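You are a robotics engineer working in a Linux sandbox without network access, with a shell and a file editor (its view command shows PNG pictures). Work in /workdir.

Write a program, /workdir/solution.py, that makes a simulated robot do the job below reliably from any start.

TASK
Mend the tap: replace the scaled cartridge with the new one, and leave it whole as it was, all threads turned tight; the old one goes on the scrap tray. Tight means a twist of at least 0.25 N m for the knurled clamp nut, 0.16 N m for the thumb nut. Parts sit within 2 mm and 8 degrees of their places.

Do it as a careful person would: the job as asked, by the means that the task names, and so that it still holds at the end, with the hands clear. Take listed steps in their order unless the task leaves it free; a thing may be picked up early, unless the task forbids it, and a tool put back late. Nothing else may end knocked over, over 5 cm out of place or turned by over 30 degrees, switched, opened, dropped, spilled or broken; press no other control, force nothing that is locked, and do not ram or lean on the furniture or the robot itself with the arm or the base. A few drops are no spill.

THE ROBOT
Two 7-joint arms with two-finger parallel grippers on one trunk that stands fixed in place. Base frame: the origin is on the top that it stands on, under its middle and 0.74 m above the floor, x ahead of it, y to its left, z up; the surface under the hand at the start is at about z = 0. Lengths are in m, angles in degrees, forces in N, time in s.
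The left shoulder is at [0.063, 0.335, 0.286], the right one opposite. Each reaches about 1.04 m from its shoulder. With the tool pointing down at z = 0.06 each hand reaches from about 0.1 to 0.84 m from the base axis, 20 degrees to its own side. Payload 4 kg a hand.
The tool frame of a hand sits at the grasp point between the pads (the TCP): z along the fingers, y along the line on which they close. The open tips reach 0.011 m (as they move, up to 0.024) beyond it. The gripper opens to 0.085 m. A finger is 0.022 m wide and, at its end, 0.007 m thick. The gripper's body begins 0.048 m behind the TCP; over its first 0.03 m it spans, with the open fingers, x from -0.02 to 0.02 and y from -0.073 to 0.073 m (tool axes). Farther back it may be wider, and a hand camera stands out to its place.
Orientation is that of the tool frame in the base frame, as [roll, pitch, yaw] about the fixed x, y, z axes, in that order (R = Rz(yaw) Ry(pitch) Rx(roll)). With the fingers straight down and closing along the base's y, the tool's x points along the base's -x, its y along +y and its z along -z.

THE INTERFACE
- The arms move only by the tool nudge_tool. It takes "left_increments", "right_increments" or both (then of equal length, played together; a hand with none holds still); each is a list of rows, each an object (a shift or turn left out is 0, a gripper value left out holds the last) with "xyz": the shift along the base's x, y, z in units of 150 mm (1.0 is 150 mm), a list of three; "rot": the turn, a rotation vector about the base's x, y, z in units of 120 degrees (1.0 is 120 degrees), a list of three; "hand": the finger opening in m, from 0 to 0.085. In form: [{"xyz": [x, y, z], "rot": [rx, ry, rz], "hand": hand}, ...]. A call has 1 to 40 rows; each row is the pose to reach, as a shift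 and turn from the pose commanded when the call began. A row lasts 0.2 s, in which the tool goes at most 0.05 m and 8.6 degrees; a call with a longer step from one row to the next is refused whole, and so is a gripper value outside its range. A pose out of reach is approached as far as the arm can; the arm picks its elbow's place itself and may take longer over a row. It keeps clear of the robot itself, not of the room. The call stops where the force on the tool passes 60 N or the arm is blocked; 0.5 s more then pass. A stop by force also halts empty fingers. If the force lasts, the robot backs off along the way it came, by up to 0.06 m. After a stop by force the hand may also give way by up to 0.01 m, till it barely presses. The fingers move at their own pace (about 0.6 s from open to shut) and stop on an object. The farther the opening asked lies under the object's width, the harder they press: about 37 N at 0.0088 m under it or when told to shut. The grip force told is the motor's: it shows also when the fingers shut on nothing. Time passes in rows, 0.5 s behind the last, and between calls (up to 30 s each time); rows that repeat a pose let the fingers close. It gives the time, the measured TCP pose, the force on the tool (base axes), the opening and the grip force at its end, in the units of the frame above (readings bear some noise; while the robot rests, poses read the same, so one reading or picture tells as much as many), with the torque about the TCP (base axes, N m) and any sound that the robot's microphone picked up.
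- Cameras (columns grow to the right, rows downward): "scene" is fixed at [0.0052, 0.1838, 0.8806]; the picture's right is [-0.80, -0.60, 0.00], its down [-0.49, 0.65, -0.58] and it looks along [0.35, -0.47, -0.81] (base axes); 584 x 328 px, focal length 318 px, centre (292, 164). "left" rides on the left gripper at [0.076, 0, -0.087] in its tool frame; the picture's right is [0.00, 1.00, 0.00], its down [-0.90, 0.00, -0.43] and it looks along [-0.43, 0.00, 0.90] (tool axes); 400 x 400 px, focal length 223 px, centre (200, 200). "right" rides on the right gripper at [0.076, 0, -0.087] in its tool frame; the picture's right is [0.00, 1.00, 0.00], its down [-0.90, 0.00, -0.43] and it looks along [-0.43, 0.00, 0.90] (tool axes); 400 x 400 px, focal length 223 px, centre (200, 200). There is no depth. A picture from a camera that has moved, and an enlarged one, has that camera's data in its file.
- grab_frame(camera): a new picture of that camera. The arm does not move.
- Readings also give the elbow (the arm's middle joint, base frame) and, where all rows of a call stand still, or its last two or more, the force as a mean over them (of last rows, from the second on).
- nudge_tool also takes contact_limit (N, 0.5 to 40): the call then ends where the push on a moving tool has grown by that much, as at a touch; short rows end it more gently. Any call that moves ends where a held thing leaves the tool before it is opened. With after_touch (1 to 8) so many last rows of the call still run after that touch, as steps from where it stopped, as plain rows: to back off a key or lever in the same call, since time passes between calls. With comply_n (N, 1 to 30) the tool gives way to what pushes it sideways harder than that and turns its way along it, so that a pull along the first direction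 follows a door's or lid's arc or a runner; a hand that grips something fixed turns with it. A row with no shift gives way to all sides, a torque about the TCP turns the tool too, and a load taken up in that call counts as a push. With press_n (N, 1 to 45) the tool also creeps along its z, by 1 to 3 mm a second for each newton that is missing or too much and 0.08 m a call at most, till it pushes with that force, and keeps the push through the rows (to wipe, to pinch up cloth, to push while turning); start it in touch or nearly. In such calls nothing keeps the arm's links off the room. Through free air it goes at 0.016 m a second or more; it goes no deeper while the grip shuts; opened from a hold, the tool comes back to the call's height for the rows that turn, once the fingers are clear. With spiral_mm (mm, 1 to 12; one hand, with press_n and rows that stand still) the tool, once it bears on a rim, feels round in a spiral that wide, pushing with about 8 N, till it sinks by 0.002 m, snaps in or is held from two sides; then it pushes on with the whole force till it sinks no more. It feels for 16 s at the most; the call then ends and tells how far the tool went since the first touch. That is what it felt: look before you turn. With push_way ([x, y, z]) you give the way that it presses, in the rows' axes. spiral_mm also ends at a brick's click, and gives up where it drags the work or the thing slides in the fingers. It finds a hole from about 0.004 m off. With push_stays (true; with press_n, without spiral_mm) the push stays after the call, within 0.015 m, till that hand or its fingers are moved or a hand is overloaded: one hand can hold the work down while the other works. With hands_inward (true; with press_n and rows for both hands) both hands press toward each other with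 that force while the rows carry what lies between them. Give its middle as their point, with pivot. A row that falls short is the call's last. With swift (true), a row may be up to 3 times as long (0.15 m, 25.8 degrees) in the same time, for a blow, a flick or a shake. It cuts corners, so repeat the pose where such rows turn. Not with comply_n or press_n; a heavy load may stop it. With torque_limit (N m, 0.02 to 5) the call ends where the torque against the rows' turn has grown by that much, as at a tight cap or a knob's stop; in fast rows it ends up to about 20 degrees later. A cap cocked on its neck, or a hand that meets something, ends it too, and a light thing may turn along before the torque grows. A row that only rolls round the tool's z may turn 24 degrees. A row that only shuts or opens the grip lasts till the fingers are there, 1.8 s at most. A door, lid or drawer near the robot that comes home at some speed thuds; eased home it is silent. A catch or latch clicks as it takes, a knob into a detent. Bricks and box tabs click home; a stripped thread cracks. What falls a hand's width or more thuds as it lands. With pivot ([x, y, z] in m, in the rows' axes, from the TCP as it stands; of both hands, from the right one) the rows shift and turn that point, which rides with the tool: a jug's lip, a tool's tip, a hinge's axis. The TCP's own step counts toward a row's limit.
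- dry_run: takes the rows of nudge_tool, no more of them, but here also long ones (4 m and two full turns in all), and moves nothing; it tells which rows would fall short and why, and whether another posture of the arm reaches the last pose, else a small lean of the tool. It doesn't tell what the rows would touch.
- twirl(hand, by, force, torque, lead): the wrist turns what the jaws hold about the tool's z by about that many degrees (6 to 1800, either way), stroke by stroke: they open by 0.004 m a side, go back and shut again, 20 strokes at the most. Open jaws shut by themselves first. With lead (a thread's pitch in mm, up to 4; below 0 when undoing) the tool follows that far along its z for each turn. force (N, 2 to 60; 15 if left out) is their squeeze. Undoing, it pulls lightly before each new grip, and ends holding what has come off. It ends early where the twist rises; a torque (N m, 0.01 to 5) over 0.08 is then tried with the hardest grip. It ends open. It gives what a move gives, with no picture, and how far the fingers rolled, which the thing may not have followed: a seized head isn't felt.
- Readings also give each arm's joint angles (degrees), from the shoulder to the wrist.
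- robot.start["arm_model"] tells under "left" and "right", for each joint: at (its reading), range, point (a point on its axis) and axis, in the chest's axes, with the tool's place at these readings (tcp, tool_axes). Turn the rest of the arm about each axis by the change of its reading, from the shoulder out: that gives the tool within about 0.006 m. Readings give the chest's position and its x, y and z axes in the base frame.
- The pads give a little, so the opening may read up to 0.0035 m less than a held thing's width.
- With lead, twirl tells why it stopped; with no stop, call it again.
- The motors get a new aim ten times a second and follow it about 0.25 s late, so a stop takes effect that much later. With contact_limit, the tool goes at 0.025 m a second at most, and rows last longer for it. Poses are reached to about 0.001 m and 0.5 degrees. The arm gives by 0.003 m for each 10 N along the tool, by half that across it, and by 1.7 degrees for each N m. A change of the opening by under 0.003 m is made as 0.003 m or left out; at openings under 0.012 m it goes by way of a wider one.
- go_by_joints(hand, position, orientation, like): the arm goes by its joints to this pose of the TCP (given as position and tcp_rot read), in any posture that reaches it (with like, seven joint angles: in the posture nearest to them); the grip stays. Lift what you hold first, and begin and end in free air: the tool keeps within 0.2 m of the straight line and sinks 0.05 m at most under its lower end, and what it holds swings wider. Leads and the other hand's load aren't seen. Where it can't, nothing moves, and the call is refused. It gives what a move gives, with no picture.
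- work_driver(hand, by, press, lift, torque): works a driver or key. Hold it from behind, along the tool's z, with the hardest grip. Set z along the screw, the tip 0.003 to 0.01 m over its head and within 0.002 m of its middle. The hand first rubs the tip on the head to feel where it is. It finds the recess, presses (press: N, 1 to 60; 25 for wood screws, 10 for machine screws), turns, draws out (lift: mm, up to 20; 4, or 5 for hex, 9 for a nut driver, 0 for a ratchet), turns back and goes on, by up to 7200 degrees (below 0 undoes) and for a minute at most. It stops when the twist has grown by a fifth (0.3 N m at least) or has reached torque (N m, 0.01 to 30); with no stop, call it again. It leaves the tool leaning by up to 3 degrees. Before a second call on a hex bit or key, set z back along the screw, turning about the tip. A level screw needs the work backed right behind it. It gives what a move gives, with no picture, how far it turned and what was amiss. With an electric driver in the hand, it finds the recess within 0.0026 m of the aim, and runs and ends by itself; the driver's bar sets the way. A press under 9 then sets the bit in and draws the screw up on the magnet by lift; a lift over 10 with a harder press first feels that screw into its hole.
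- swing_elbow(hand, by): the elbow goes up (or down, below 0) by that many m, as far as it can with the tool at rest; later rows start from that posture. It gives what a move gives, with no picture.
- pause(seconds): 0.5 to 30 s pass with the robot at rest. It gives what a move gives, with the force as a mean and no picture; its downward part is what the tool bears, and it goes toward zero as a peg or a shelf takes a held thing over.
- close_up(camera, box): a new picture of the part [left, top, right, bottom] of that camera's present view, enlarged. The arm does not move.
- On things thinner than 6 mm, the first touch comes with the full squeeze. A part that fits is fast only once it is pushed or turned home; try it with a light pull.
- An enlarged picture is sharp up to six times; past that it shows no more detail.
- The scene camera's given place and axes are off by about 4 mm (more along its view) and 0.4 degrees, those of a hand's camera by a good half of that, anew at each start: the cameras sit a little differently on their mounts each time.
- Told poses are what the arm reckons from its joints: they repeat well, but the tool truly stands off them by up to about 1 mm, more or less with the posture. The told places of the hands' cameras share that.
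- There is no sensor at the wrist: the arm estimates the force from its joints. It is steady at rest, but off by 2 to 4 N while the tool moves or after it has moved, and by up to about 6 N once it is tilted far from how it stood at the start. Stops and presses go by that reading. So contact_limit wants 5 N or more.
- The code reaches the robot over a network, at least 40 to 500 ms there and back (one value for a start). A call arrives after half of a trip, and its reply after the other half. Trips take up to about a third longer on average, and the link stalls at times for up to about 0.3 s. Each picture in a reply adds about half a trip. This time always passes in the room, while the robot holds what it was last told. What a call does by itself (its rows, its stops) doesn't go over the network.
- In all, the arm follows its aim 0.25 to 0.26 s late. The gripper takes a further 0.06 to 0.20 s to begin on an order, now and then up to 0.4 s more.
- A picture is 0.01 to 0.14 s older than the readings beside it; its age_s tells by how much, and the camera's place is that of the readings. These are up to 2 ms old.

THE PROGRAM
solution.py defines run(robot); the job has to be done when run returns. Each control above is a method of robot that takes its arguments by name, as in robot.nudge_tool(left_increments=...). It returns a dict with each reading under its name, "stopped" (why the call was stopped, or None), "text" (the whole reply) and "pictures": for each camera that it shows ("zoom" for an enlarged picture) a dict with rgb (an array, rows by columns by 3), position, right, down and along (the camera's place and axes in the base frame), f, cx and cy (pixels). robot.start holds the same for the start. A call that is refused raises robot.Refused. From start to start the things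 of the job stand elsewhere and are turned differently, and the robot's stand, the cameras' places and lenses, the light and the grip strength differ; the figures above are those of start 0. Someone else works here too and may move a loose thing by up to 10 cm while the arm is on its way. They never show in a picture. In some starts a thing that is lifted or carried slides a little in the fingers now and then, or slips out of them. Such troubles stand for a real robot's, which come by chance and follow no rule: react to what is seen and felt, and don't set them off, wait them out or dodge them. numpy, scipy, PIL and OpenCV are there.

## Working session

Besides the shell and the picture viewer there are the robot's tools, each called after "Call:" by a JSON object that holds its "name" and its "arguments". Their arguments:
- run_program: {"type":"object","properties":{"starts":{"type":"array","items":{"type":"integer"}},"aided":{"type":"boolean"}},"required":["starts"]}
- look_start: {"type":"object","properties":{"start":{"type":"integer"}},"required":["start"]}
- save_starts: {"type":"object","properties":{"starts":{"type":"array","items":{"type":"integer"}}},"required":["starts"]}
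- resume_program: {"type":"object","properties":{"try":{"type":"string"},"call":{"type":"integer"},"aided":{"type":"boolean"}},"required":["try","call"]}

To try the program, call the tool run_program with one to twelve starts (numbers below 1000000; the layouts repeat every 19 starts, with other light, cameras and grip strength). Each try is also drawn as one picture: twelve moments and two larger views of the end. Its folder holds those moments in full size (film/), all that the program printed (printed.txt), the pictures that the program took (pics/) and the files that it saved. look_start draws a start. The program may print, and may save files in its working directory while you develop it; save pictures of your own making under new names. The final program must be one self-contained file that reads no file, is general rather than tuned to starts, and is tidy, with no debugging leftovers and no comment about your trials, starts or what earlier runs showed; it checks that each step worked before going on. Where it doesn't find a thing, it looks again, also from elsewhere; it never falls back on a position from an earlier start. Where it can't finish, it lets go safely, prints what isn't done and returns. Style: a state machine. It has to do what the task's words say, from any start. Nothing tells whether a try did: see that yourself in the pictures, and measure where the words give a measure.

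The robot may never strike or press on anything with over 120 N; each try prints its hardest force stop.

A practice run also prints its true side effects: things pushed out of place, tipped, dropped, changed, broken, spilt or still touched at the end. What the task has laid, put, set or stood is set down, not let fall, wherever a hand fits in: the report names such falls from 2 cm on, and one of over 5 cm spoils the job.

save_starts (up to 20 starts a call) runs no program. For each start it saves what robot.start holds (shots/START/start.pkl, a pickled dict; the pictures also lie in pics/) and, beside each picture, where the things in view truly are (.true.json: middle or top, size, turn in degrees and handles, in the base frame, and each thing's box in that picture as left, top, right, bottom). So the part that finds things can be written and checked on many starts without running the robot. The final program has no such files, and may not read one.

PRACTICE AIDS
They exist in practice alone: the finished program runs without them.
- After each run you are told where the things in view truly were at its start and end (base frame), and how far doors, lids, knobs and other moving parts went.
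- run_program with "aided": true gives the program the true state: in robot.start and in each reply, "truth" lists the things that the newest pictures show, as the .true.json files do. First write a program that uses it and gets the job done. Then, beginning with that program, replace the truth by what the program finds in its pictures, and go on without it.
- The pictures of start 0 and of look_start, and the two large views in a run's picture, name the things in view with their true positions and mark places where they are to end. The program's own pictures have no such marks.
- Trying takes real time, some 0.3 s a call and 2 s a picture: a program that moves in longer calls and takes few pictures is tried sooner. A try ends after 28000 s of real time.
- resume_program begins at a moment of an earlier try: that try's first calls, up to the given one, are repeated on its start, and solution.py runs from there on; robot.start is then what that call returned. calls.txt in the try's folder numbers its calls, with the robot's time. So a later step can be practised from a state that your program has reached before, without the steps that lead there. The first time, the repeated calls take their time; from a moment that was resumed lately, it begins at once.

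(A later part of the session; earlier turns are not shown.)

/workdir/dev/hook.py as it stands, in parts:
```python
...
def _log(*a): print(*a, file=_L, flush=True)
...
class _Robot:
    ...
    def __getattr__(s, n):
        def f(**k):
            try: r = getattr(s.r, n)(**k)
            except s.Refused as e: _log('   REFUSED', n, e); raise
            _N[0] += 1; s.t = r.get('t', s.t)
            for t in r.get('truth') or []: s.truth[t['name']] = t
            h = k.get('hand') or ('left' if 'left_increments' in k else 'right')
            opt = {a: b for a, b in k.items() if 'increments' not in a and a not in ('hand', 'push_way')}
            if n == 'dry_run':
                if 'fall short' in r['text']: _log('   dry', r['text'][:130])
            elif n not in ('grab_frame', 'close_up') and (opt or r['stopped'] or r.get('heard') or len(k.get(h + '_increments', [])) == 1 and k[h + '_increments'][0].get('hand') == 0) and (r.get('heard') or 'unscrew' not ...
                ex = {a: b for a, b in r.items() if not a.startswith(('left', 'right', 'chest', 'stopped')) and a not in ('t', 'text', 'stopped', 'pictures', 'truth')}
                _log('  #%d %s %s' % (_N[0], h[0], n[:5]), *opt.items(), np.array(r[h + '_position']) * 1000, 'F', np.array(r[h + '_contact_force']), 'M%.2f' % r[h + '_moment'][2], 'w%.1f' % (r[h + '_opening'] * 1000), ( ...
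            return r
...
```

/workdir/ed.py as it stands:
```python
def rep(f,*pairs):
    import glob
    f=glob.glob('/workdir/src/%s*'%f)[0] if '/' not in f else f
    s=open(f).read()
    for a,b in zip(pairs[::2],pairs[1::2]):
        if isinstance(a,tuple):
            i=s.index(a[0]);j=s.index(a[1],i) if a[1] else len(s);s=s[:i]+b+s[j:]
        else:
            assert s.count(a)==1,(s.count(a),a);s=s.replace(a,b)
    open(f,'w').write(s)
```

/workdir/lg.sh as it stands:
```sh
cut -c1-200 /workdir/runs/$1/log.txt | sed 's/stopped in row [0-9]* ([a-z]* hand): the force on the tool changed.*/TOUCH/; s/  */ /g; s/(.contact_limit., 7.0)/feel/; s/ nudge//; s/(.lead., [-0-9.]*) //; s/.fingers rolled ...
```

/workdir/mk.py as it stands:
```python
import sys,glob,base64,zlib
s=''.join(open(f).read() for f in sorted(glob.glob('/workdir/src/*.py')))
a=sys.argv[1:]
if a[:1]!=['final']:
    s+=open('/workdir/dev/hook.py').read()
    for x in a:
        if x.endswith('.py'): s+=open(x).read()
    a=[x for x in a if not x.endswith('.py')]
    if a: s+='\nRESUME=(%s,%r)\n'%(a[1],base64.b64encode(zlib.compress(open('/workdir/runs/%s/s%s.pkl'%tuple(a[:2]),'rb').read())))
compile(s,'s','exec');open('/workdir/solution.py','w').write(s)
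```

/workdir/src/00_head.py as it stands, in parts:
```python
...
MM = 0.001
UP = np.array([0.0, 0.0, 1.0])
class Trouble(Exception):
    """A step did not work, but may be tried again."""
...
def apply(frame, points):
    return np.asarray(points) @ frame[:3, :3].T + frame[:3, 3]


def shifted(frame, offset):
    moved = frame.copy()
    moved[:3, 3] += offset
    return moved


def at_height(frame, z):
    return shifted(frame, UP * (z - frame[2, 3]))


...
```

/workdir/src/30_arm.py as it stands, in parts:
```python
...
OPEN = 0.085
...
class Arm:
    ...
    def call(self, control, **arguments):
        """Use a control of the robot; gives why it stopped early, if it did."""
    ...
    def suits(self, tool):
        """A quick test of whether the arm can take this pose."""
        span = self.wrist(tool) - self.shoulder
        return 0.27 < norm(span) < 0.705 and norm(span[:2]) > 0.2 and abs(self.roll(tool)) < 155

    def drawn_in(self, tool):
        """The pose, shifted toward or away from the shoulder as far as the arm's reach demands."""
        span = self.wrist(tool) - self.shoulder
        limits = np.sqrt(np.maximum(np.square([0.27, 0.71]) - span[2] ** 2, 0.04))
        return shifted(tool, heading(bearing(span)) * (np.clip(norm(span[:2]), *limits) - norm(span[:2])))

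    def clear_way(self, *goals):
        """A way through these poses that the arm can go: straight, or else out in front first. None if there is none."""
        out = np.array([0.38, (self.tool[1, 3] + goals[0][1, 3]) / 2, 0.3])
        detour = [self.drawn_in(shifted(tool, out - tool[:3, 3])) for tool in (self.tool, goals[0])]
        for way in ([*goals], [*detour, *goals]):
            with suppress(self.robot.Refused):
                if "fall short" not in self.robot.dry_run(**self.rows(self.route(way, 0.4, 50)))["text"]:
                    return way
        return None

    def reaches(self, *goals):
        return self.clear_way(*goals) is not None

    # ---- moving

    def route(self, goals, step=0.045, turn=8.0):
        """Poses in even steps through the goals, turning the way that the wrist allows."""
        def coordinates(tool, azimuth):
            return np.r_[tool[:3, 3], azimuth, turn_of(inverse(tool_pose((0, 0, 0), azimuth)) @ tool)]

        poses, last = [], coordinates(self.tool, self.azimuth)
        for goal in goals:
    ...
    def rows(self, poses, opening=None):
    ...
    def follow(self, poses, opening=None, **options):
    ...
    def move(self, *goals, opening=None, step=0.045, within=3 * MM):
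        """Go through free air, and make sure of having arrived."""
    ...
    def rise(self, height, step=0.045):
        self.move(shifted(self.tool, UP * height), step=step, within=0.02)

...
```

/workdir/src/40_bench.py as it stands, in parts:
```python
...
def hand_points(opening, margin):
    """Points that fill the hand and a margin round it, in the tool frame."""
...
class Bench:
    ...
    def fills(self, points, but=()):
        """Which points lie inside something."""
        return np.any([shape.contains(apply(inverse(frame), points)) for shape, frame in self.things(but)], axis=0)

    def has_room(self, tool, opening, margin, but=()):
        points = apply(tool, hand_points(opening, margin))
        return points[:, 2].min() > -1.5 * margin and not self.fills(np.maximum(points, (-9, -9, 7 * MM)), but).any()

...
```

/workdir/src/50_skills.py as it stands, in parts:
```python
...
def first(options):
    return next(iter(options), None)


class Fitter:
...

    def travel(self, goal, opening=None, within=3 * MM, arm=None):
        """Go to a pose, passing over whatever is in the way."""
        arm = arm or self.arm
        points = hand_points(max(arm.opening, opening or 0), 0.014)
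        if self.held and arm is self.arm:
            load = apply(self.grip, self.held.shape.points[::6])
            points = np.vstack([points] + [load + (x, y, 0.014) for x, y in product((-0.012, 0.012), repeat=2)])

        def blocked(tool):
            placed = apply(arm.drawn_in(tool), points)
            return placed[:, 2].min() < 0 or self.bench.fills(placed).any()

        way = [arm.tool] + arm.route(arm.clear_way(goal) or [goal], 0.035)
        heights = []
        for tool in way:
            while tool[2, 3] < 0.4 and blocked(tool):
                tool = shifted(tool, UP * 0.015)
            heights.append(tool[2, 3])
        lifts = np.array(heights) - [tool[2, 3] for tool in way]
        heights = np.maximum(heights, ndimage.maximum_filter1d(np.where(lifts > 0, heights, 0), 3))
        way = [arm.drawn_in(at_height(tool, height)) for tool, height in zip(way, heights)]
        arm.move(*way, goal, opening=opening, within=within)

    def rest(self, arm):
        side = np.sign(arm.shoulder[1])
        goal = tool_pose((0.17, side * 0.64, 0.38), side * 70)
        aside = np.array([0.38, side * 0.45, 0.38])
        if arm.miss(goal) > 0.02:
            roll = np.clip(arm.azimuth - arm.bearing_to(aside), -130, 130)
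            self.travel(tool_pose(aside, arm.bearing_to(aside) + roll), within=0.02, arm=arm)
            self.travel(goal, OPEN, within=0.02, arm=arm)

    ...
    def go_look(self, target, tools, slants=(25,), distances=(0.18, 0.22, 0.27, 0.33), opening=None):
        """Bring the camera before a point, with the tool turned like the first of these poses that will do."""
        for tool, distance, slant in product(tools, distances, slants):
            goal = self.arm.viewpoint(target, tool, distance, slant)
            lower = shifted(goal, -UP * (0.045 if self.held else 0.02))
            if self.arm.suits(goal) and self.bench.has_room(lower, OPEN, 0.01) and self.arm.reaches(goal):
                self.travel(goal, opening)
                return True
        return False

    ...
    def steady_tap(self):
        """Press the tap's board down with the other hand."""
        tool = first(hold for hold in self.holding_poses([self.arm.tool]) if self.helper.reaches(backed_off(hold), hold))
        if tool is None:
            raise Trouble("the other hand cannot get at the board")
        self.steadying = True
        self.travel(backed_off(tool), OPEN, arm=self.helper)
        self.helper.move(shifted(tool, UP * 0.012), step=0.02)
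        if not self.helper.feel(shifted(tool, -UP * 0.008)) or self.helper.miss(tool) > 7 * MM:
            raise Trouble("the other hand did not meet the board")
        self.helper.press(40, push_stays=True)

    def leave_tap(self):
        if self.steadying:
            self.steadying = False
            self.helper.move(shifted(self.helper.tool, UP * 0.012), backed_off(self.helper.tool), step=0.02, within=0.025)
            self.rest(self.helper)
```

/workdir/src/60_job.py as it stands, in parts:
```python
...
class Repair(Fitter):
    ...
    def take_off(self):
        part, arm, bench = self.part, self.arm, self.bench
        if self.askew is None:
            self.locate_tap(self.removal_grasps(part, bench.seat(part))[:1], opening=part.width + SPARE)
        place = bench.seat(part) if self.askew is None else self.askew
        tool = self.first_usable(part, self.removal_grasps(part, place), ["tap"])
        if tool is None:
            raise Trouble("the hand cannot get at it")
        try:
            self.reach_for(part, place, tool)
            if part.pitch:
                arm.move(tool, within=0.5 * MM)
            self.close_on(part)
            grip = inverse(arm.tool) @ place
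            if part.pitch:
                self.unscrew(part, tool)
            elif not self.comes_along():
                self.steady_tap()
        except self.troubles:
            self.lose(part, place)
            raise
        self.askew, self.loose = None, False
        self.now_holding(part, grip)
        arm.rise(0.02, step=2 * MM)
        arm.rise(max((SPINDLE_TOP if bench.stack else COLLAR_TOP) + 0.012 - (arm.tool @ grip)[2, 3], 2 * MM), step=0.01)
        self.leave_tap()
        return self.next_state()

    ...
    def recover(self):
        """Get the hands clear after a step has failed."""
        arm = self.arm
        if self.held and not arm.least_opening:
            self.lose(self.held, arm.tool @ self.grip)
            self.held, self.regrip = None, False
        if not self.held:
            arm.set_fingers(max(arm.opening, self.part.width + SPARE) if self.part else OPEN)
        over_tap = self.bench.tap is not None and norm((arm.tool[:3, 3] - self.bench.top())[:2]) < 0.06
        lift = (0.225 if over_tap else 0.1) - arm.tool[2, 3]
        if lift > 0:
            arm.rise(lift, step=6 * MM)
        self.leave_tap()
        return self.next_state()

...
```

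Call:
{"name": "run_program", "arguments": {"starts": [14,15,16,17,18,19,20,25,27,29,30,31], "aided": true}}

```text
start 14: the program ran to its end; ended at 330 s after 202 calls; force stops 0; side effects: none; picture: runs/027_start14/film.png
truly, at the start (base frame, m): tap lever middle [0.22, -0.09, 0.149], turned -90.0 degrees; dome cover middle [0.258, -0.09, 0.12], turned -90.0 degrees; scrap tray middle [0.206, -0.341, 0.014], turned 83.0 degrees; mixer tap leaflet middle [0.507, -0.074, 0.133], turned -101.0 degrees; yellow whale t-shirt middle [0.554, -0.497, 0.033], its own corners (two of the hem, then the upper outer ends) [[0.642, -0.462, 0.013], [0.56, -0.457, 0.002], [0.477, -0.429, 0.004], [0.589, -0.589, 0.001]], the middle of its top edge [0.473, -0.535, 0.006], 21% lying open; spare mixer tap middle [0.24, -0.09, 0.058], turned -90.0 degrees; folded blue t-shirt middle [0.544, 0.294, 0.03], turned 91.0 degrees
truly, at the end (base frame, m): new cartridge middle [0.218, 0.07, 0.036], turned -90.0 degrees; tap lever middle [0.366, 0.172, 0.007], turned -118.0 degrees; knurled clamp nut middle [0.258, -0.09, 0.12], turned -90.0 degrees; dome cover middle [0.33, 0.029, 0.018], turned 6.0 degrees; thumb nut middle [0.361, 0.074, 0.007], turned 57.0 degrees; scaled cartridge middle [0.256, -0.09, 0.128], turned -90.0 degrees; scrap tray middle [0.206, -0.341, 0.014], turned 83.0 degrees
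#181 take_off (dome cover): the left hand did not arrive. 
#182 recover (dome cover): the left hand did not arrive. 
#183 recover (dome cover): the left hand did not arrive. 
#184 recover (dome cover): the left hand did not arrive. 
#185 recover (dome cover): the left hand did not arrive. 
#186 recover (dome cover): the left hand did not arrive. 
Not done: bring the scaled cartridge to the scrap tray; fit the new cartridge; fit the clamp nut; fit the dome cover; fit the lever; fit the thumb nut

start 15: the program ran to its end; ended at 997 s after 554 calls; force stops 0; side effects: none; picture: runs/027_start15/film.png
truly, at the start (base frame, m): new cartridge middle [0.236, 0.069, 0.036], turned -98.0 degrees; tap lever middle [0.22, -0.09, 0.149], turned -90.0 degrees; dome cover middle [0.258, -0.09, 0.12], turned -90.0 degrees; thumb nut middle [0.258, -0.09, 0.159], turned -90.0 degrees; scrap tray middle [0.218, -0.333, 0.014], turned 40.0 degrees; mixer tap leaflet middle [0.56, -0.048, 0.133], turned -88.0 degrees; yellow whale t-shirt middle [0.554, -0.497, 0.033], its own corners (two of the hem, then the upper outer ends) [[0.642, -0.462, 0.013], [0.56, -0.457, 0.002], [0.477, -0.429, 0.004], [0.589, -0.589, 0.001]], the middle of its top edge [0.473, -0.535, 0.006], 21% lying open
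truly, at the end (base frame, m): tap lever middle [0.222, -0.089, 0.149], turned -91.0 degrees; dome cover middle [0.259, -0.089, 0.12], turned 90.0 degrees; thumb nut middle [0.259, -0.089, 0.159], turned 51.0 degrees; scaled cartridge middle [0.22, -0.337, 0.036], turned 39.0 degrees; scrap tray middle [0.218, -0.333, 0.014], turned 40.0 degrees
The tap is mended.

start 16: the program ran to its end; ended at 1234 s after 568 calls; force stops 0; side effects: none; picture: runs/027_start16/film.png
truly, at the start (base frame, m): new cartridge middle [0.173, -0.038, 0.036], turned -97.0 degrees; tap lever middle [0.17, -0.19, 0.149], turned -90.0 degrees; dome cover middle [0.208, -0.19, 0.12], turned -90.0 degrees; thumb nut middle [0.208, -0.19, 0.159], turned -90.0 degrees; scrap tray middle [0.204, -0.371, 0.014], turned 161.0 degrees; mixer tap leaflet middle [0.464, -0.228, 0.133], turned -82.0 degrees; folded blue t-shirt middle [0.494, 0.194, 0.03], turned 91.0 degrees; folded grey t-shirt middle [0.498, 0.201, 0.01], turned 89.0 degrees
truly, at the end (base frame, m): tap lever middle [0.172, -0.188, 0.149], turned -90.0 degrees; dome cover middle [0.209, -0.188, 0.12], turned 99.0 degrees; thumb nut middle [0.209, -0.188, 0.159], turned 173.0 degrees; scaled cartridge middle [0.204, -0.37, 0.036], turned -133.0 degrees; scrap tray middle [0.204, -0.371, 0.014], turned 161.0 degrees
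The tap is mended.

start 17: the program ran to its end; ended at 1175 s after 571 calls; force stops 0; side effects: none; picture: runs/027_start17/film.png
truly, at the start (base frame, m): new cartridge middle [0.183, 0.069, 0.036], turned -82.0 degrees; tap lever middle [0.171, -0.09, 0.149], turned -90.0 degrees; dome cover middle [0.208, -0.09, 0.12], turned -90.0 degrees; thumb nut middle [0.208, -0.09, 0.159], turned -90.0 degrees; scrap tray middle [0.202, -0.311, 0.014], turned -81.0 degrees; mixer tap leaflet middle [0.495, -0.153, 0.133], turned -88.0 degrees; yellow whale t-shirt middle [0.504, -0.497, 0.033], its own corners (two of the hem, then the upper outer ends) [[0.593, -0.462, 0.013], [0.51, -0.457, 0.002], [0.427, -0.429, 0.004], [0.54, -0.589, 0.001]], the middle of its top edge [0.423, -0.535, 0.006], 21% lying open
truly, at the end (base frame, m): tap lever middle [0.17, -0.089, 0.149], turned -90.0 degrees; dome cover middle [0.208, -0.089, 0.12], turned 65.0 degrees; thumb nut middle [0.208, -0.089, 0.159], turned 58.0 degrees; scaled cartridge middle [0.201, -0.314, 0.036], turned 124.0 degrees; scrap tray middle [0.202, -0.311, 0.014], turned -81.0 degrees
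The tap is mended.

start 18: the program ran to its end; ended at 1094 s after 685 calls; force stops 0; side effects: none; picture: runs/027_start18/film.png
truly, at the start (base frame, m): new cartridge middle [0.271, 0.014, 0.036], turned -99.0 degrees; tap lever middle [0.27, -0.14, 0.149], turned -90.0 degrees; dome cover middle [0.308, -0.14, 0.12], turned -90.0 degrees; thumb nut middle [0.308, -0.14, 0.159], turned -90.0 degrees; scrap tray middle [0.214, -0.397, 0.014], turned 178.0 degrees; mixer tap leaflet middle [0.61, -0.122, 0.133], turned -94.0 degrees; yellow whale t-shirt middle [0.604, -0.547, 0.033], its own corners (two of the hem, then the upper outer ends) [[0.692, -0.512, 0.013], [0.61, -0.507, 0.002], [0.527, -0.479, 0.004], [0.639, -0.639, 0.001]], the middle of its top edge [0.523, -0.585, 0.006], 21% lying open; spare mixer tap middle [0.29, -0.14, 0.058], turned -90.0 degrees; blue spares tray middle [0.276, 0.034, 0.006], turned -99.0 degrees; folded blue t-shirt middle [0.594, 0.244, 0.03], turned 91.0 degrees
truly, at the end (base frame, m): tap lever middle [0.271, -0.138, 0.149], turned -92.0 degrees; dome cover middle [0.308, -0.14, 0.12], turned 82.0 degrees; thumb nut middle [0.308, -0.14, 0.159], turned -172.0 degrees; scaled cartridge middle [0.211, -0.392, 0.036], turned -46.0 degrees; scrap tray middle [0.214, -0.397, 0.014], turned 178.0 degrees
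#386 fetch (clamp nut): the fingers did not close on it
The tap is mended.

start 19: the program ran to its end; ended at 1238 s after 682 calls; force stops 0; side effects: none; picture: runs/027_start19/film.png
truly, at the start (base frame, m): new cartridge middle [0.266, 0.008, 0.036], turned -88.0 degrees; tap lever middle [0.27, -0.14, 0.149], turned -90.0 degrees; dome cover middle [0.308, -0.14, 0.12], turned -90.0 degrees; thumb nut middle [0.308, -0.14, 0.159], turned -90.0 degrees; scrap tray middle [0.248, -0.362, 0.014], turned -21.0 degrees; mixer tap leaflet middle [0.561, -0.24, 0.133], turned -91.0 degrees; yellow whale t-shirt middle [0.604, -0.547, 0.033], its own corners (two of the hem, then the upper outer ends) [[0.692, -0.512, 0.013], [0.61, -0.507, 0.002], [0.527, -0.479, 0.004], [0.639, -0.639, 0.001]], the middle of its top edge [0.523, -0.585, 0.006], 21% lying open; spare mixer tap middle [0.29, -0.14, 0.058], turned -90.0 degrees
truly, at the end (base frame, m): tap lever middle [0.271, -0.139, 0.149], turned -90.0 degrees; dome cover middle [0.309, -0.139, 0.12], turned -143.0 degrees; thumb nut middle [0.309, -0.139, 0.159], turned -168.0 degrees; scaled cartridge middle [0.243, -0.36, 0.036], turned -143.0 degrees; scrap tray middle [0.248, -0.362, 0.014], turned -21.0 degrees
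#436 fetch (dome cover): the fingers did not close on it
#491 set_on (dome cover): it slipped out of the fingers
The tap is mended.

start 20: the program ran to its end; ended at 1122 s after 563 calls; force stops 0; side effects: none; picture: runs/027_start20/film.png
truly, at the start (base frame, m): new cartridge middle [0.171, 0.06, 0.036], turned -93.0 degrees; tap lever middle [0.171, -0.09, 0.149], turned -90.0 degrees; dome cover middle [0.208, -0.09, 0.12], turned -90.0 degrees; thumb nut middle [0.208, -0.09, 0.159], turned -90.0 degrees; scrap tray middle [0.185, -0.251, 0.014], turned 84.0 degrees; mixer tap leaflet middle [0.475, -0.115, 0.133], turned -103.0 degrees; yellow whale t-shirt middle [0.504, -0.497, 0.033], its own corners (two of the hem, then the upper outer ends) [[0.593, -0.462, 0.013], [0.51, -0.457, 0.002], [0.427, -0.429, 0.004], [0.54, -0.589, 0.001]], the middle of its top edge [0.423, -0.535, 0.006], 21% lying open
truly, at the end (base frame, m): tap lever middle [0.172, -0.089, 0.149], turned -90.0 degrees; dome cover middle [0.209, -0.089, 0.12], turned 82.0 degrees; thumb nut middle [0.209, -0.089, 0.159], turned 47.0 degrees; scaled cartridge middle [0.186, -0.252, 0.036], turned 144.0 degrees; scrap tray middle [0.185, -0.251, 0.014], turned 84.0 degrees
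The tap is mended.

start 25: the program ran to its end; ended at 509 s after 333 calls; force stops 0; side effects: none; picture: runs/027_start25/film.png
truly, at the start (base frame, m): new cartridge middle [0.244, -0.027, 0.036], turned -96.0 degrees; tap lever middle [0.22, -0.19, 0.149], turned -90.0 degrees; dome cover middle [0.258, -0.19, 0.12], turned -90.0 degrees; thumb nut middle [0.258, -0.19, 0.159], turned -90.0 degrees; scrap tray middle [0.213, -0.444, 0.014], turned 9.0 degrees; mixer tap leaflet middle [0.502, -0.239, 0.133], turned -81.0 degrees; yellow whale t-shirt middle [0.554, -0.597, 0.033], its own corners (two of the hem, then the upper outer ends) [[0.642, -0.562, 0.013], [0.56, -0.557, 0.002], [0.477, -0.529, 0.004], [0.589, -0.689, 0.001]], the middle of its top edge [0.473, -0.635, 0.006], 21% lying open; folded blue t-shirt middle [0.544, 0.194, 0.03], turned 91.0 degrees; blue spares tray middle [0.248, -0.007, 0.006], turned -96.0 degrees; folded grey t-shirt middle [0.548, 0.201, 0.01], turned 89.0 degrees; spare mixer tap middle [0.24, -0.19, 0.058], turned -90.0 degrees
truly, at the end (base frame, m): new cartridge middle [0.244, -0.027, 0.036], turned -96.0 degrees; tap lever middle [0.357, 0.143, 0.007], turned -123.0 degrees; knurled clamp nut middle [0.121, -0.07, 0.013], turned -63.0 degrees; scaled cartridge middle [0.207, -0.428, 0.036], turned -138.0 degrees; scrap tray middle [0.213, -0.445, 0.014], turned 9.0 degrees; spare mixer tap middle [0.241, -0.189, 0.058], turned -89.0 degrees; mixer tap leaflet middle [0.502, -0.239, 0.133], turned -81.0 degrees; blue spares tray middle [0.248, -0.007, 0.006], turned -96.0 degrees
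#306 fetch (new cartridge): the left hand did not arrive. 
#310 search (new cartridge): the left hand did not arrive. 
#314 search (new cartridge): the left hand did not arrive. 
#318 search (new cartridge): the left hand did not arrive. 
#324 search (new cartridge): the left hand did not arrive. 
#330 search (new cartridge): the left hand did not arrive. 
#333 Not done: fit the new cartridge; fit the clamp nut; fit the dome cover; fit the lever; fit the thumb nut

start 27: the program ran to its end; ended at 1020 s after 573 calls; force stops 0; side effects: none; picture: runs/027_start27/film.png
truly, at the start (base frame, m): new cartridge middle [0.183, 0.017, 0.036], turned -92.0 degrees; tap lever middle [0.17, -0.14, 0.149], turned -90.0 degrees; dome cover middle [0.208, -0.14, 0.12], turned -90.0 degrees; thumb nut middle [0.208, -0.14, 0.159], turned -90.0 degrees; scrap tray middle [0.193, -0.36, 0.014], turned 72.0 degrees; mixer tap leaflet middle [0.491, -0.192, 0.133], turned -96.0 degrees; yellow whale t-shirt middle [0.504, -0.547, 0.033], its own corners (two of the hem, then the upper outer ends) [[0.592, -0.512, 0.013], [0.51, -0.507, 0.002], [0.427, -0.479, 0.004], [0.539, -0.639, 0.001]], the middle of its top edge [0.423, -0.585, 0.006], 21% lying open; spare mixer tap middle [0.19, -0.14, 0.058], turned -90.0 degrees; blue spares tray middle [0.186, 0.036, 0.006], turned -92.0 degrees; folded blue t-shirt middle [0.494, 0.244, 0.03], turned 91.0 degrees; folded grey t-shirt middle [0.498, 0.251, 0.01], turned 89.0 degrees
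truly, at the end (base frame, m): tap lever middle [0.172, -0.138, 0.149], turned -89.0 degrees; dome cover middle [0.209, -0.138, 0.12], turned 94.0 degrees; thumb nut middle [0.209, -0.138, 0.159], turned -180.0 degrees; scaled cartridge middle [0.201, -0.34, 0.036], turned 45.0 degrees; scrap tray middle [0.193, -0.36, 0.014], turned 72.0 degrees
The tap is mended.

start 29: the program ran to its end; ended at 1024 s after 593 calls; force stops 0; side effects: none; picture: runs/027_start29/film.png
truly, at the start (base frame, m): new cartridge middle [0.221, 0.058, 0.036], turned -89.0 degrees; tap lever middle [0.221, -0.09, 0.149], turned -90.0 degrees; dome cover middle [0.258, -0.09, 0.12], turned -90.0 degrees; thumb nut middle [0.258, -0.09, 0.159], turned -90.0 degrees; scrap tray middle [0.261, -0.284, 0.014], turned -87.0 degrees; mixer tap leaflet middle [0.511, -0.103, 0.133], turned -81.0 degrees; yellow whale t-shirt middle [0.554, -0.497, 0.033], its own corners (two of the hem, then the upper outer ends) [[0.643, -0.462, 0.013], [0.56, -0.457, 0.002], [0.477, -0.429, 0.004], [0.59, -0.589, 0.001]], the middle of its top edge [0.473, -0.535, 0.006], 21% lying open; folded blue t-shirt middle [0.544, 0.294, 0.03], turned 91.0 degrees
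truly, at the end (base frame, m): tap lever middle [0.221, -0.09, 0.149], turned -91.0 degrees; dome cover middle [0.258, -0.09, 0.12], turned 92.0 degrees; thumb nut middle [0.258, -0.09, 0.159], turned 71.0 degrees; scaled cartridge middle [0.265, -0.287, 0.036], turned 105.0 degrees; scrap tray middle [0.261, -0.284, 0.014], turned -87.0 degrees
The tap is mended.

start 30: the program ran to its end; ended at 1109 s after 648 calls; force stops 0; side effects: none; picture: runs/027_start30/film.png
truly, at the start (base frame, m): new cartridge middle [0.218, -0.03, 0.036], turned -90.0 degrees; tap lever middle [0.221, -0.19, 0.149], turned -90.0 degrees; dome cover middle [0.258, -0.19, 0.12], turned -90.0 degrees; thumb nut middle [0.258, -0.19, 0.159], turned -90.0 degrees; scrap tray middle [0.201, -0.442, 0.014], turned -39.0 degrees; mixer tap leaflet middle [0.521, -0.176, 0.133], turned -106.0 degrees; yellow whale t-shirt middle [0.554, -0.597, 0.033], its own corners (two of the hem, then the upper outer ends) [[0.643, -0.562, 0.013], [0.56, -0.557, 0.002], [0.477, -0.529, 0.004], [0.59, -0.689, 0.001]], the middle of its top edge [0.473, -0.635, 0.006], 21% lying open; folded blue t-shirt middle [0.544, 0.194, 0.03], turned 91.0 degrees
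truly, at the end (base frame, m): tap lever middle [0.221, -0.19, 0.149], turned -90.0 degrees; dome cover middle [0.258, -0.19, 0.12], turned -69.0 degrees; thumb nut middle [0.258, -0.19, 0.159], turned 60.0 degrees; scaled cartridge middle [0.21, -0.428, 0.036], turned -138.0 degrees; scrap tray middle [0.201, -0.442, 0.014], turned -39.0 degrees
#180 take_off (dome cover): it slipped out of the fingers
#438 fetch (dome cover): it is not where it was
#470 fetch (dome cover): the fingers did not close on it
The tap is mended.

start 31: the program ran to its end; ended at 960 s after 541 calls; force stops 0; side effects: none; picture: runs/027_start31/film.png
truly, at the start (base frame, m): new cartridge middle [0.188, 0.022, 0.036], turned -83.0 degrees; tap lever middle [0.171, -0.14, 0.149], turned -90.0 degrees; dome cover middle [0.208, -0.14, 0.12], turned -90.0 degrees; thumb nut middle [0.208, -0.14, 0.159], turned -90.0 degrees; scrap tray middle [0.208, -0.353, 0.014], turned 126.0 degrees; mixer tap leaflet middle [0.51, -0.128, 0.133], turned -95.0 degrees; yellow whale t-shirt middle [0.504, -0.547, 0.033], its own corners (two of the hem, then the upper outer ends) [[0.593, -0.512, 0.013], [0.51, -0.507, 0.002], [0.427, -0.479, 0.004], [0.54, -0.639, 0.001]], the middle of its top edge [0.423, -0.585, 0.006], 21% lying open; folded blue t-shirt middle [0.494, 0.244, 0.03], turned 91.0 degrees; folded grey t-shirt middle [0.498, 0.252, 0.01], turned 89.0 degrees
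truly, at the end (base frame, m): tap lever middle [0.172, -0.138, 0.149], turned -90.0 degrees; dome cover middle [0.21, -0.137, 0.12], turned 99.0 degrees; thumb nut middle [0.21, -0.137, 0.159], turned -174.0 degrees; scaled cartridge middle [0.207, -0.352, 0.036], turned -155.0 degrees; scrap tray middle [0.208, -0.353, 0.014], turned 126.0 degrees
The tap is mended.
```

```bash
cd /workdir; sh lg.sh 027_start14 | awk '/take_off dome/{f=1} f' | head -24 | cut -c1-190; sed -n '172,186p' runs/027_start14/calls.txt | cut -c1-260; echo; sh lg.sh 027_start25 | awk '/put_down scaled/{f=1} f' | uniq -c| head -40 | cut -c1-190;  sed -n '298,310p' runs/027_start25/calls.txt | cut -c1-260
```

```text
== #160 t266 take_off dome cover
 check_tap hunt p[27] 0.50 [259. -91.8 0.9] y179.9 l0.0 0.3s
 check_tap fit p[28] 0.42 [258.7 -89.8 0.9] y179.9 l0.0 1.5s
 #171 l feel [258.5 -89.7 134.9] F [-0.6 -1.5 -0.6] M0.13 w64.0 
 #172 l [258.2 -89.7 135.2] F [-1.4 -1.7 0.2] M0.13 w46.4 
 #173 l feel [258.2 -89.7 135.2] F [-1.4 -1.4 -0.1] M0.15 w46.4 TOUCH
 #178 r feel [ 269.3 -107.4 45.2] F [ 3.3 -0.5 5.1] M0.41 w85.2 TOUCH
 #179 r ('press_n', 40) ('push_stays', True) [ 269.3 -107.3 45.1] F [ 1.6 -4.3 40. ] M0.40 w85.6 
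 #180 l [257.9 -89.8 155.3] F [-0.6 -1.4 -0.2] M0.07 w46.4 {'heard': 'pop'}
!! TROUBLE the left hand did not arrive. 
== #181 t298 recover dome cover
!! TROUBLE the left hand did not arrive. 
== #182 t299 recover dome cover
!! TROUBLE the left hand did not arrive. 
== #183 t300 recover dome cover
!! TROUBLE the left hand did not arrive. 
== #184 t300 recover dome cover
!! TROUBLE the left hand did not arrive. 
== #185 t301 recover dome cover
!! TROUBLE the left hand did not arrive. 
== #186 t302 give_up dome cover
 #195 l feel [329.4 29.4 40. ] F [-0.7 -1.6 -0.7] M0.09 w46.4 
 #196 l feel [329.6 29.3 33.2] F [-1.3 -2.6 -1.2] M0.25 w46.4 TOUCH
END cpu 35
172 280.9 s nudge_tool
173 282.6 s nudge_tool
174 282.8 s dry_run
175 282.9 s dry_run
176 287.2 s nudge_tool
177 288.9 s nudge_tool
178 291.6 s nudge_tool
179 293.2 s nudge_tool
180 297.3 s nudge_tool
181 298.1 s nudge_tool
182 298.8 s nudge_tool
183 299.6 s nudge_tool
184 300.4 s nudge_tool
185 301.2 s nudge_tool
186 302.0 s nudge_tool

      1 == #277 t475 put_down scaled cartridge
      1  check_grip fit p[36] 0.32 [ 257.4 -187.5 127.3] y-176.6 l0.0 0.3s
      1  check_grip fit p[36] 0.48 [ 258.8 -189. 125.4] y-176.8 l3.6 0.5s
      1  grip [-11.42 0. 47.54] pitch 20.3 spin -129.7 -> [-10.61 0.05 49.73] pitch 16.7 spin -127.7 None
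      1  dry left hand would fall short: row 1 (row 1: the arm would meet the other arm; short by 0.032 m and 4.0 degrees; another posture of t
      1  dry left hand would fall short: row 3 (row 3: the arm would meet the other arm; short by 0.012 m and 0.0 degrees; another posture of t
      1  dry left hand would fall short: row 1 (row 1: the arm would meet the other arm; short by 0.032 m and 4.0 degrees; another posture of t
      1  dry left hand would fall short: row 3 (row 3: the arm would meet the other arm; short by 0.012 m and 0.0 degrees; another posture of t
      1  find_tray hunt p[37] 0.42 [ 209.8 -442.9 0. ] y9.7 l0.0 0.5s
      1  check_grip fit p[38] 0.47 [ 234.8 -326.3 82.6] y131.6 l0.2 0.3s
      1  check_grip fit p[38] 0.47 [ 234.8 -326.3 82.9] y131.5 l0.1 0.5s
      1  grip [-10.61 0.05 49.73] pitch 16.7 spin -127.7 -> [-10.84 0.54 49.14] pitch 16.8 spin -129.9 None
      1  dry left hand would fall short: row 1, 2 (row 1: the arm would meet the other arm; short by 0.02 m and 3.0 degrees; no clear posture r
      1  dry left hand would fall short: row 3, 4 (row 3: the arm would meet the other arm; short by 0.026 m and 0.0 degrees; no clear posture 
      1  #294 l feel [ 208.9 -423.9 61.6] F [ 1.1 -1.1 -0.2] M0.39 w24.8 
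      1  #295 l feel [ 208.8 -424.2 54. ] F [-0.3 -0.5 0.9] M0.30 w24.8 TOUCH
      1  check_place fit p[39] 0.34 [ 208.1 -428.4 3. ] y131.6 l0.1 0.4s
      1 == #301 t493 fetch new cartridge
      1 !! TROUBLE the left hand did not arrive. 
      1 == #306 t496 recover new cartridge
      1 == #307 t497 search new cartridge
      1 !! TROUBLE the left hand did not arrive. 
      1 == #310 t499 recover new cartridge
      1 == #311 t500 search new cartridge
      1 !! TROUBLE the left hand did not arrive. 
      1 == #314 t501 recover new cartridge
      1 == #315 t502 search new cartridge
      1 !! TROUBLE the left hand did not arrive. 
      1 == #318 t503 recover new cartridge
      1 == #319 t504 search new cartridge
      2  dry left hand would fall short: row 1 (row 1: the arm would meet the other arm; short by 0.31 m and 30.0 degrees; another posture of t
      1 !! TROUBLE the left hand did not arrive. 
      1 == #324 t505 recover new cartridge
      1 == #325 t506 search new cartridge
      2  dry left hand would fall short: row 1 (row 1: the arm would meet the other arm; short by 0.359 m and 38.0 degrees; another posture of 
      1 !! TROUBLE the left hand did not arrive. 
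      1 == #330 t507 recover new cartridge
      1 == #331 t508 give_up new cartridge
      1 !! TROUBLE the left hand did not arrive. it fell short
      1 END cpu 45
298 491.6 s dry_run
299 491.6 s dry_run
300 492.9 s nudge_tool
301 492.9 s close_up
302 493.5 s dry_run
303 493.6 s dry_run
304 493.7 s dry_run
305 493.8 s dry_run
306 496.2 s nudge_tool
307 497.0 s nudge_tool
308 497.1 s dry_run
309 497.2 s dry_run
310 498.8 s nudge_tool
```

```bash
cd /workdir && python - <<'E'
from ed import rep
rep('/workdir/dev/hook.py',"            if n == 'dry_run':\n","""            if n == 'nudge_tool' and 'short' in r['text']:
                i = r['text'].index('short'); _log('  #%d SHORT' % _N[0], np.array(r[h + '_position']) * 1000, r[h + '_joint angles'], r['text'][max(0, i - 60):i + 160].replace('\\n', ' '))
            if n == 'dry_run':
""")
E
cat > solution.py <<'E'
def run(robot):
    print(robot.start['text'][:1500])
    for d in ([0,0,.1],[0,0,.02],[0.05,0,0],[0,0.05,0]):
        print(robot.dry_run(left_increments=[{'xyz':d}])['text'][:300])
    print(robot.nudge_tool(left_increments=[{'xyz':[0,0,.05]}])['text'][:400])
E
```

```text
(no output)
```

Call:
{"name": "resume_program", "arguments": {"try": "027_start14", "call": 181}}

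```text
start 14: the program ran to its end; ended at 300 s after 5 calls; force stops 0; side effects: spare tap is still touched; tap cover is still touched; picture: runs/028_start14/film.png
truly, at the start (base frame, m): tap lever middle [0.22, -0.09, 0.149], turned -90.0 degrees; dome cover middle [0.258, -0.09, 0.12], turned -90.0 degrees; scrap tray middle [0.206, -0.341, 0.014], turned 83.0 degrees; mixer tap leaflet middle [0.507, -0.074, 0.133], turned -101.0 degrees; yellow whale t-shirt middle [0.554, -0.497, 0.033], its own corners (two of the hem, then the upper outer ends) [[0.642, -0.462, 0.013], [0.56, -0.457, 0.002], [0.477, -0.429, 0.004], [0.589, -0.589, 0.001]], the middle of its top edge [0.473, -0.535, 0.006], 21% lying open; spare mixer tap middle [0.24, -0.09, 0.058], turned -90.0 degrees; folded blue t-shirt middle [0.544, 0.294, 0.03], turned 91.0 degrees
truly, at the end (base frame, m): new cartridge middle [0.218, 0.07, 0.036], turned -90.0 degrees; tap lever middle [0.366, 0.172, 0.007], turned -118.0 degrees; thumb nut middle [0.361, 0.074, 0.007], turned 57.0 degrees; scrap tray middle [0.206, -0.341, 0.014], turned 83.0 degrees; spare mixer tap middle [0.241, -0.09, 0.058], turned -90.0 degrees; blue spares tray middle [0.22, 0.09, 0.006], turned -90.0 degrees; mixer tap leaflet middle [0.507, -0.074, 0.133], turned -101.0 degrees
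t: 298.1
left_position: [0.2581, -0.0896, 0.155]
left_tcp_rot: [179.9, -0.2, -65.2]
left_contact_force: [-0.6, -1.1, 0.0]
left_moment: [0.08, -0.11, 0.07]
left_opening: 0.0464
left_gripper_force: 36.9
left_joint angles: [79.7, 30.8, 22.7, 97.0, -14.1, 54.8, 13.4]
left_elbow: [0.1038, 0.1169, 0.646]
left hand out of reach, approached as far as the arm can: row 1 (row 1: the arm would meet the other arm; short by 0.01 m and 0.0 degrees)
right_position: [0.2693, -0.1074, 0.0453]
right_tcp_rot: [-180.0, 38.5, -60.0]
right_contact_force: [1.6, -4.4, 40.2]
right_still pressing with: 40
right_moment: [-0.56, 0.6, 0.38]
right_opening: 0.0856
right_gripper_force: 1.1
right_joint angles: [37.9, 47.3, 38.6, 133.7, -73.3, 66.2, 3.9]
right_elbow: [0.3111, -0.1441, 0.568]
left joints allow a turn about the tool's z of: [0.0, -190.0]
chest position: [-0.0, 0.0001, 0.2858]
chest axes: [[1.0, 0.0, 0.0003], [0.0, 1.0, -0.0001], [-0.0003, 0.0001, 1.0]]
left hand would fall short: row 1 (row 1: the arm would meet the other arm; short by 0.015 m and 0.0 degrees; no clear posture reaches the last pose from here; it does with the tool turned by [6.0, -14.0, 0.0] degrees about the base axes)
every row is in reach
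left hand would fall short: row 1 (row 1: the arm would meet the other arm; short by 0.007 m and 0.0 degrees; no clear posture reaches the last pose from here; it does with the tool turned by [6.0, -14.0, 0.0] degrees about the base axes)
every row is in reach
t: 300.0
left_position: [0.2583, -0.0891, 0.1633]
left_tcp_rot: [179.9, -0.3, -65.2]
left_contact_force: [0.8, -3.4, -0.3]
left_moment: [0.55, 0.02, -0.01]
left_opening: 0.0464
left_gripper_force: 36.5
left_joint angles: [92.0, 33.5, 42.4, 97.0, -25.8, 59.4, 24.2]
left_elbow: [0.059, 0.094, 0.634]
right_position: [0.2693, -0.1074, 0.0453]
right_tcp_rot: [-180.0, 38.5, -60.0]
right_contact_force: [
```

```bash
cd /workdir && cat > /tmp/x.py <<'E'
def setup(j):
    print([l for l in j.arm.robot.start['text'].split('\n') if 'joint' in l or 'elbow' in l or 'posit' in l])
    j.recover=lambda:None
    j.recover.__name__='recover'
E
python mk.py 027_start25 301 /tmp/x.py
```

```text
(no output)
```

Call:
{"name": "resume_program", "arguments": {"try": "027_start25", "call": 300}}

```text
start 25: the program ran to its end; ended at 495 s after 5 calls; force stops 0; side effects: none; picture: runs/029_start25/film.png
truly, at the start (base frame, m): new cartridge middle [0.244, -0.027, 0.036], turned -96.0 degrees; tap lever middle [0.22, -0.19, 0.149], turned -90.0 degrees; dome cover middle [0.258, -0.19, 0.12], turned -90.0 degrees; thumb nut middle [0.258, -0.19, 0.159], turned -90.0 degrees; scrap tray middle [0.213, -0.444, 0.014], turned 9.0 degrees; mixer tap leaflet middle [0.502, -0.239, 0.133], turned -81.0 degrees; yellow whale t-shirt middle [0.554, -0.597, 0.033], its own corners (two of the hem, then the upper outer ends) [[0.642, -0.562, 0.013], [0.56, -0.557, 0.002], [0.477, -0.529, 0.004],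 [0.589, -0.689, 0.001]], the middle of its top edge [0.473, -0.635, 0.006], 21% lying open; folded blue t-shirt middle [0.544, 0.194, 0.03], turned 91.0 degrees; blue spares tray middle [0.248, -0.007, 0.006], turned -96.0 degrees; folded grey t-shirt middle [0.548, 0.201, 0.01], turned 89.0 degrees; spare mixer tap middle [0.24, -0.19, 0.058], turned -90.0 degrees
truly, at the end (base frame, m): new cartridge middle [0.244, -0.027, 0.036], turned -96.0 degrees; tap lever middle [0.357, 0.143, 0.007], turned -123.0 degrees; knurled clamp nut middle [0.121, -0.07, 0.013], turned -63.0 degrees; scaled cartridge middle [0.207, -0.428, 0.036], turned -138.0 degrees; scrap tray middle [0.213, -0.445, 0.014], turned 9.0 degrees; spare mixer tap middle [0.241, -0.189, 0.058], turned -89.0 degrees; mixer tap leaflet middle [0.502, -0.239, 0.133], turned -81.0 degrees; blue spares tray middle [0.248, -0.007, 0.006], turned -96.0 degrees
['left_position: [0.2108, -0.4072, 0.1067]', 'left_joint angles: [67.7, 63.2, -24.9, 44.5, 18.0, 59.5, 15.9]', 'left_elbow: [0.208, -0.0141, 0.4782]', 'right_position: [0.1696, -0.6402, 0.3797]', 'right_joint angles: [66.4, -1.4, 139.6, 92.1, 1.0, 87.0, 3.1]', 'right_elbow: [0.0728, -0.342, 0.7069]', "left joints allow a turn about the tool's z of: [170.0, -210.0]", 'chest position: [0.0001, 0.0001, 0.2858]']
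#306 fetch (new cartridge): the left hand did not arrive.
```

```bash
cd /workdir && cut -c1-400 runs/029_start25/log.txt | head -20
```

```text
== #301 t0 fetch new cartridge
  #306 SHORT [ 203.2 -366.3  224.8] [66.6, 51.5, -25.7, 47.3, 16.0, 68.7, 14.0] he arm can: row 5 (row 5: the arm would meet the other arm; short by 0.035 m and 0.0 degrees) right_position: [0.1696, -0.6402, 0.3797] right_tcp_rot: [179.9, 0.1, -70.0] right_contact_force: [-0.8, -1.9, -0.4] right_mom
!! TROUBLE the left hand did not arrive. 
END cpu 1
```

```bash
cd /workdir && cat > /tmp/e.py <<'E'
import sys;sys.path.insert(0,'/workdir')
from ed import rep
rep('30',('    def clear_way','    # ---- moving'),
'''    def ways(self, *goals):
        """The straight way through these poses, and one that first goes out in front, clear of the robot itself."""
        out = np.array([0.38, (self.tool[1, 3] + goals[0][1, 3]) / 2, 0.3])
        detour = [self.drawn_in(shifted(tool, out - tool[:3, 3])) for tool in (self.tool, goals[0])]
        return [self.route(way, 0.035) for way in (goals, [*detour, *goals])]

    def can_go(self, poses):
        with suppress(self.robot.Refused):
            return "fall short" not in self.robot.dry_run(**self.rows(poses[:-1:len(poses) // 20 + 1] + poses[-1:]))["text"]
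        return False

    def reaches(self, *goals):
        return any(self.can_go(way) for way in self.ways(*goals))

''')
rep('50',('    def travel(','    def rest('),
'''    def travel(self, goal, opening=None, within=3 * MM, arm=None):
        """Go to a pose, passing over whatever is in the way."""
        arm = arm or self.arm
        points = hand_points(max(arm.opening, opening or 0), 0.014)
        if self.held and arm is self.arm:
            load = apply(self.grip, self.held.shape.points[::6])
            points = np.vstack([points] + [load + (x, y, 0.014) for x, y in product((-0.012, 0.012), repeat=2)])

        def blocked(tool):
            placed = apply(arm.drawn_in(tool), points)
            return placed[:, 2].min() < 0 or self.bench.fills(placed, ["other arm"]).any()

        def lifted(way):
            heights = []
            for tool in way:
                while tool[2, 3] < 0.4 and blocked(tool):
                    tool = shifted(tool, UP * 0.015)
                heights.append(tool[2, 3])
            lifts = np.array(heights) - [tool[2, 3] for tool in way]
            heights = np.maximum(heights, ndimage.maximum_filter1d(np.where(lifts > 0, heights, 0), 3))
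            return [arm.drawn_in(at_height(tool, height)) for tool, height in zip(way, heights)] + [goal]

        way = first(filter(arm.can_go, (lifted([arm.tool, *way]) for way in arm.ways(goal))))
        if way is None:
            raise Trouble(f"the {arm.name} arm finds no way")
        arm.move(*way, opening=opening, within=within)

''',
'''            if self.arm.suits(goal) and self.bench.has_room(lower, OPEN, 0.01) and self.arm.reaches(goal):
                self.travel(goal, opening)
                return True
''','''            if self.arm.suits(goal) and self.bench.has_room(lower, OPEN, 0.01) and (way := self.way_to(goal, opening, self.arm)):
                self.arm.move(*way, opening=opening)
                return True
''',
'''    def travel(self, goal, opening=None, within=3 * MM, arm=None):
        """Go to a pose, passing over whatever is in the way."""
        arm = arm or self.arm
''','''    def way_to(self, goal, opening, arm):
        """Poses that lead to a goal over whatever is in the way, or None if the arm cannot go there."""
''',
'''        way = first(filter(arm.can_go, (lifted([arm.tool, *way]) for way in arm.ways(goal))))
''','''        return first(filter(arm.can_go, (lifted([arm.tool, *way]) for way in arm.ways(goal))))

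    def travel(self, goal, opening=None, within=3 * MM, arm=None):
        arm = arm or self.arm
        way = self.way_to(goal, opening, arm)
''',
'''        self.helper.move(shifted(tool, UP * 0.012), step=0.02)
''','''        with suppress(self.helper.robot.Refused):
            self.helper.call("swing_elbow", hand=self.helper.name, by=0.15)
        self.helper.move(shifted(tool, UP * 0.012), step=0.02)
''')
rep('60','''                self.steady_tap()
''','''                self.steady_tap()
            arm.move(shifted(arm.tool, UP * 0.02), step=2 * MM, within=5 * MM)
''','''        arm.rise(0.02, step=2 * MM)
''','',
'''        over_tap = self.bench''','''        self.leave_tap()
        over_tap = self.bench''',
'''            arm.rise(lift, step=6 * MM)
        self.leave_tap()
''','''            arm.follow(arm.route([shifted(arm.tool, UP * lift)], 6 * MM))
''')
rep('/workdir/dev/hook.py',"'w%.1f' % (r[h + '_opening'] * 1000),","'w%.1f' % (r[h + '_opening'] * 1000), r[h + '_elbow'] if 'push_stays' in k or n == 'swing_elbow' else '',")
E
python /tmp/e.py && python mk.py; sh lg.sh 027_start18 | grep -v dry | awk '/fetch clamp/{f=1} f' | head -14 | cut -c1-120; echo; sh lg.sh 027_start19 | grep -v dry | awk '/fetch dome/{f=1} f' | head -44 | cut -c1-120| grep -v '^ #\|check_grip\|check_tap'; echo;  sh lg.sh 027_start30 | grep -v dry | awk '/^==/{f=/dome/} f' | cut -c1-120| grep -v '^ #\|check_grip\|check_tap'
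```

```text
== #374 t564 fetch clamp nut
 check_place fit p[51] 0.61 [ 95.5 -140.2 0.1] y-85.4 l0.3 0.3s
 #385 l feel [ 95.6 -139.5 26.5] F [ 1.3 -1.2 0. ] M0.05 w56.4 
 #386 l [ 95.3 -140.6 26.8] F [ 0.8 -1.2 0.1] M0.05 w0.0 
!! TROUBLE the fingers did not close on it
== #386 t575 recover clamp nut
== #388 t579 search clamp nut
 look_round hunt p[52] 0.57 [ 141. -227.8 0. ] y2.6 l0.0 1.5s
 examine hunt p[53, 54] 0.58 [ 140.7 -228.1 0. ] y-2.1 l0.0 1.5s
 examine fit p[53, 54] 0.68 [ 140.7 -228. -0.5] y-2.1 l0.0 0.3s
 fit_leaning fit p[53, 54] 0.69 [ 140.7 -227.8 -0.5] y-2.1 l0.5 0.2s
== #400 t592 fetch clamp nut
 check_place fit p[55] 0.69 [ 140.5 -228. -0.5] y-10.1 l0.0 0.3s
 #477 l feel [ 143.5 -223.7 29.2] F [ 0.5 -3.3 0.9] M-0.05 w56.4 

== #408 t788 fetch dome cover
 check_place fit p[54] 0.54 [495. 45.8 0. ] y-86.6 l0.0 0.2s
!! TROUBLE the fingers did not close on it
== #436 t810 recover dome cover
== #438 t815 search dome cover
 look_round hunt p[55] 0.45 [577.1 40.3 0. ] y2.6 l0.0 0.9s
 examine hunt p[56, 57] 0.55 [577.4 40.4 0. ] y0.0 l0.0 1.0s
 examine fit p[56, 57] 0.55 [577.4 40.4 0.1] y0.0 l0.0 0.2s
 fit_leaning fit p[56, 57] 0.55 [577.3 40.2 0.1] y-0.0 l0.4 0.2s
== #450 t832 fetch dome cover
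 check_place fit p[58] 0.60 [577.2 40.4 0.1] y-8.0 l0.0 0.2s
== #487 t857 set_on dome cover
!! TROUBLE it slipped out of the fingers
== #491 t860 recover dome cover
== #492 t862 search dome cover
 look_round hunt p[59] 0.48 [581.3 38.4 0. ] y-5.2 l0.0 1.1s
 examine hunt p[60, 61] 0.55 [582.2 38.4 0. ] y-0.0 l0.0 0.9s
 examine fit p[60, 61] 0.55 [582.2 38.4 0. ] y-0.0 l0.0 0.2s
 fit_leaning fit p[60, 61] 0.55 [582.1 38.3 0. ] y-0.0 l0.2 0.1s
== #505 t886 fetch dome cover
 check_place fit p[62] 0.60 [582.1 38.6 0. ] y8.0 l0.0 0.2s
== #542 t916 set_on dome cover
 grip [ 0.23 0. 32.26] pitch 0.0 spin -82.3 -> [-0.33 -0.14 32.08] pitch 0.7 spin -82.3 None
== #560 t948 fasten dome cover
 measure fit p[66, 67] 0.49 [ 307.7 -139.6 101.9] y-179.5 l0.5 1.4s
== #577 t974 fetch lever
 check_place fit p[68] 0.58 [434.4 118. 3.2] y150.5 l9.6 0.4s

== #160 t274 take_off dome cover
!! TROUBLE it slipped out of the fingers
== #180 t308 recover dome cover
== #187 t320 search dome cover
 measure fit p[30, 31] 0.58 [ 258.1 -190.3 103.6] y179.9 l0.6 1.3s
== #200 t336 take_off dome cover
== #210 t358 put_down dome cover
 grip [ 0.16 0. 32.64] pitch 0.4 spin 29.8 -> [ 0.38 -0.1 32.51] pitch -0.0 spin 29.8 None
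 check_place fit p[33] 0.59 [385.2 -85.1 0.1] y-139.8 l0.3 0.2s
== #421 t749 fetch dome cover
 check_place fit p[56] 0.03 [373. -72.9 0.1] y-135.7 l0.3 0.2s
!! TROUBLE it is not where it was
== #438 t756 recover dome cover
== #440 t758 search dome cover
 look_round hunt p[57] 0.62 [ 270.5 -125.1 23.5] y90.2 l90.0 1.0s
 examine hunt p[58, 59] 0.22 [242.3 -89.3 23.5] y-92.9 l90.0 1.1s
 examine fit p[58, 59] 0.20 [244. -89.6 22.1] y-92.0 l90.0 0.2s
 fit_leaning fit p[58, 59] 0.31 [238.8 -89.1 38.2] y-91.3 l101.0 0.2s
 examine hunt p[60, 61] 0.14 [ 294.2 -116.8 53.5] y-90.6 l90.0 1.0s
 examine fit p[60, 61] 0.14 [ 294.2 -116.8 53.7] y-90.8 l90.0 0.2s
 fit_leaning fit p[60, 61] 0.34 [ 296.5 -121.9 45.1] y-90.4 l79.6 0.1s
== #460 t781 fetch dome cover
 check_place fit p[62] 0.27 [ 305.3 -126.4 45.1] y-92.1 l79.6 0.2s
!! TROUBLE the fingers did not close on it
== #470 t795 recover dome cover
== #472 t798 search dome cover
 look_round hunt p[63] 0.47 [323.8 -39.6 0. ] y-5.3 l0.0 1.0s
 examine hunt p[64, 65] 0.59 [323.8 -39.8 0. ] y-4.2 l0.0 1.0s
 examine fit p[64, 65] 0.59 [323.8 -39.9 0.2] y-4.2 l0.0 0.2s
 fit_leaning fit p[64, 65] 0.60 [323.7 -39.8 0.2] y-4.2 l0.1 0.2s
== #484 t810 fetch dome cover
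 check_place fit p[66] 0.56 [323.8 -39.5 0.2] y-4.2 l0.0 0.2s
== #507 t824 set_on dome cover
 grip [ 0.18 0. 32.57] pitch 0.1 spin 11.2 -> [ 0.37 -0.02 32.48] pitch 0.4 spin 11.2 None
== #525 t848 fasten dome cover
 measure fit p[70, 71] 0.44 [ 258.1 -190.2 102.5] y-179.8 l0.7 1.4s
```

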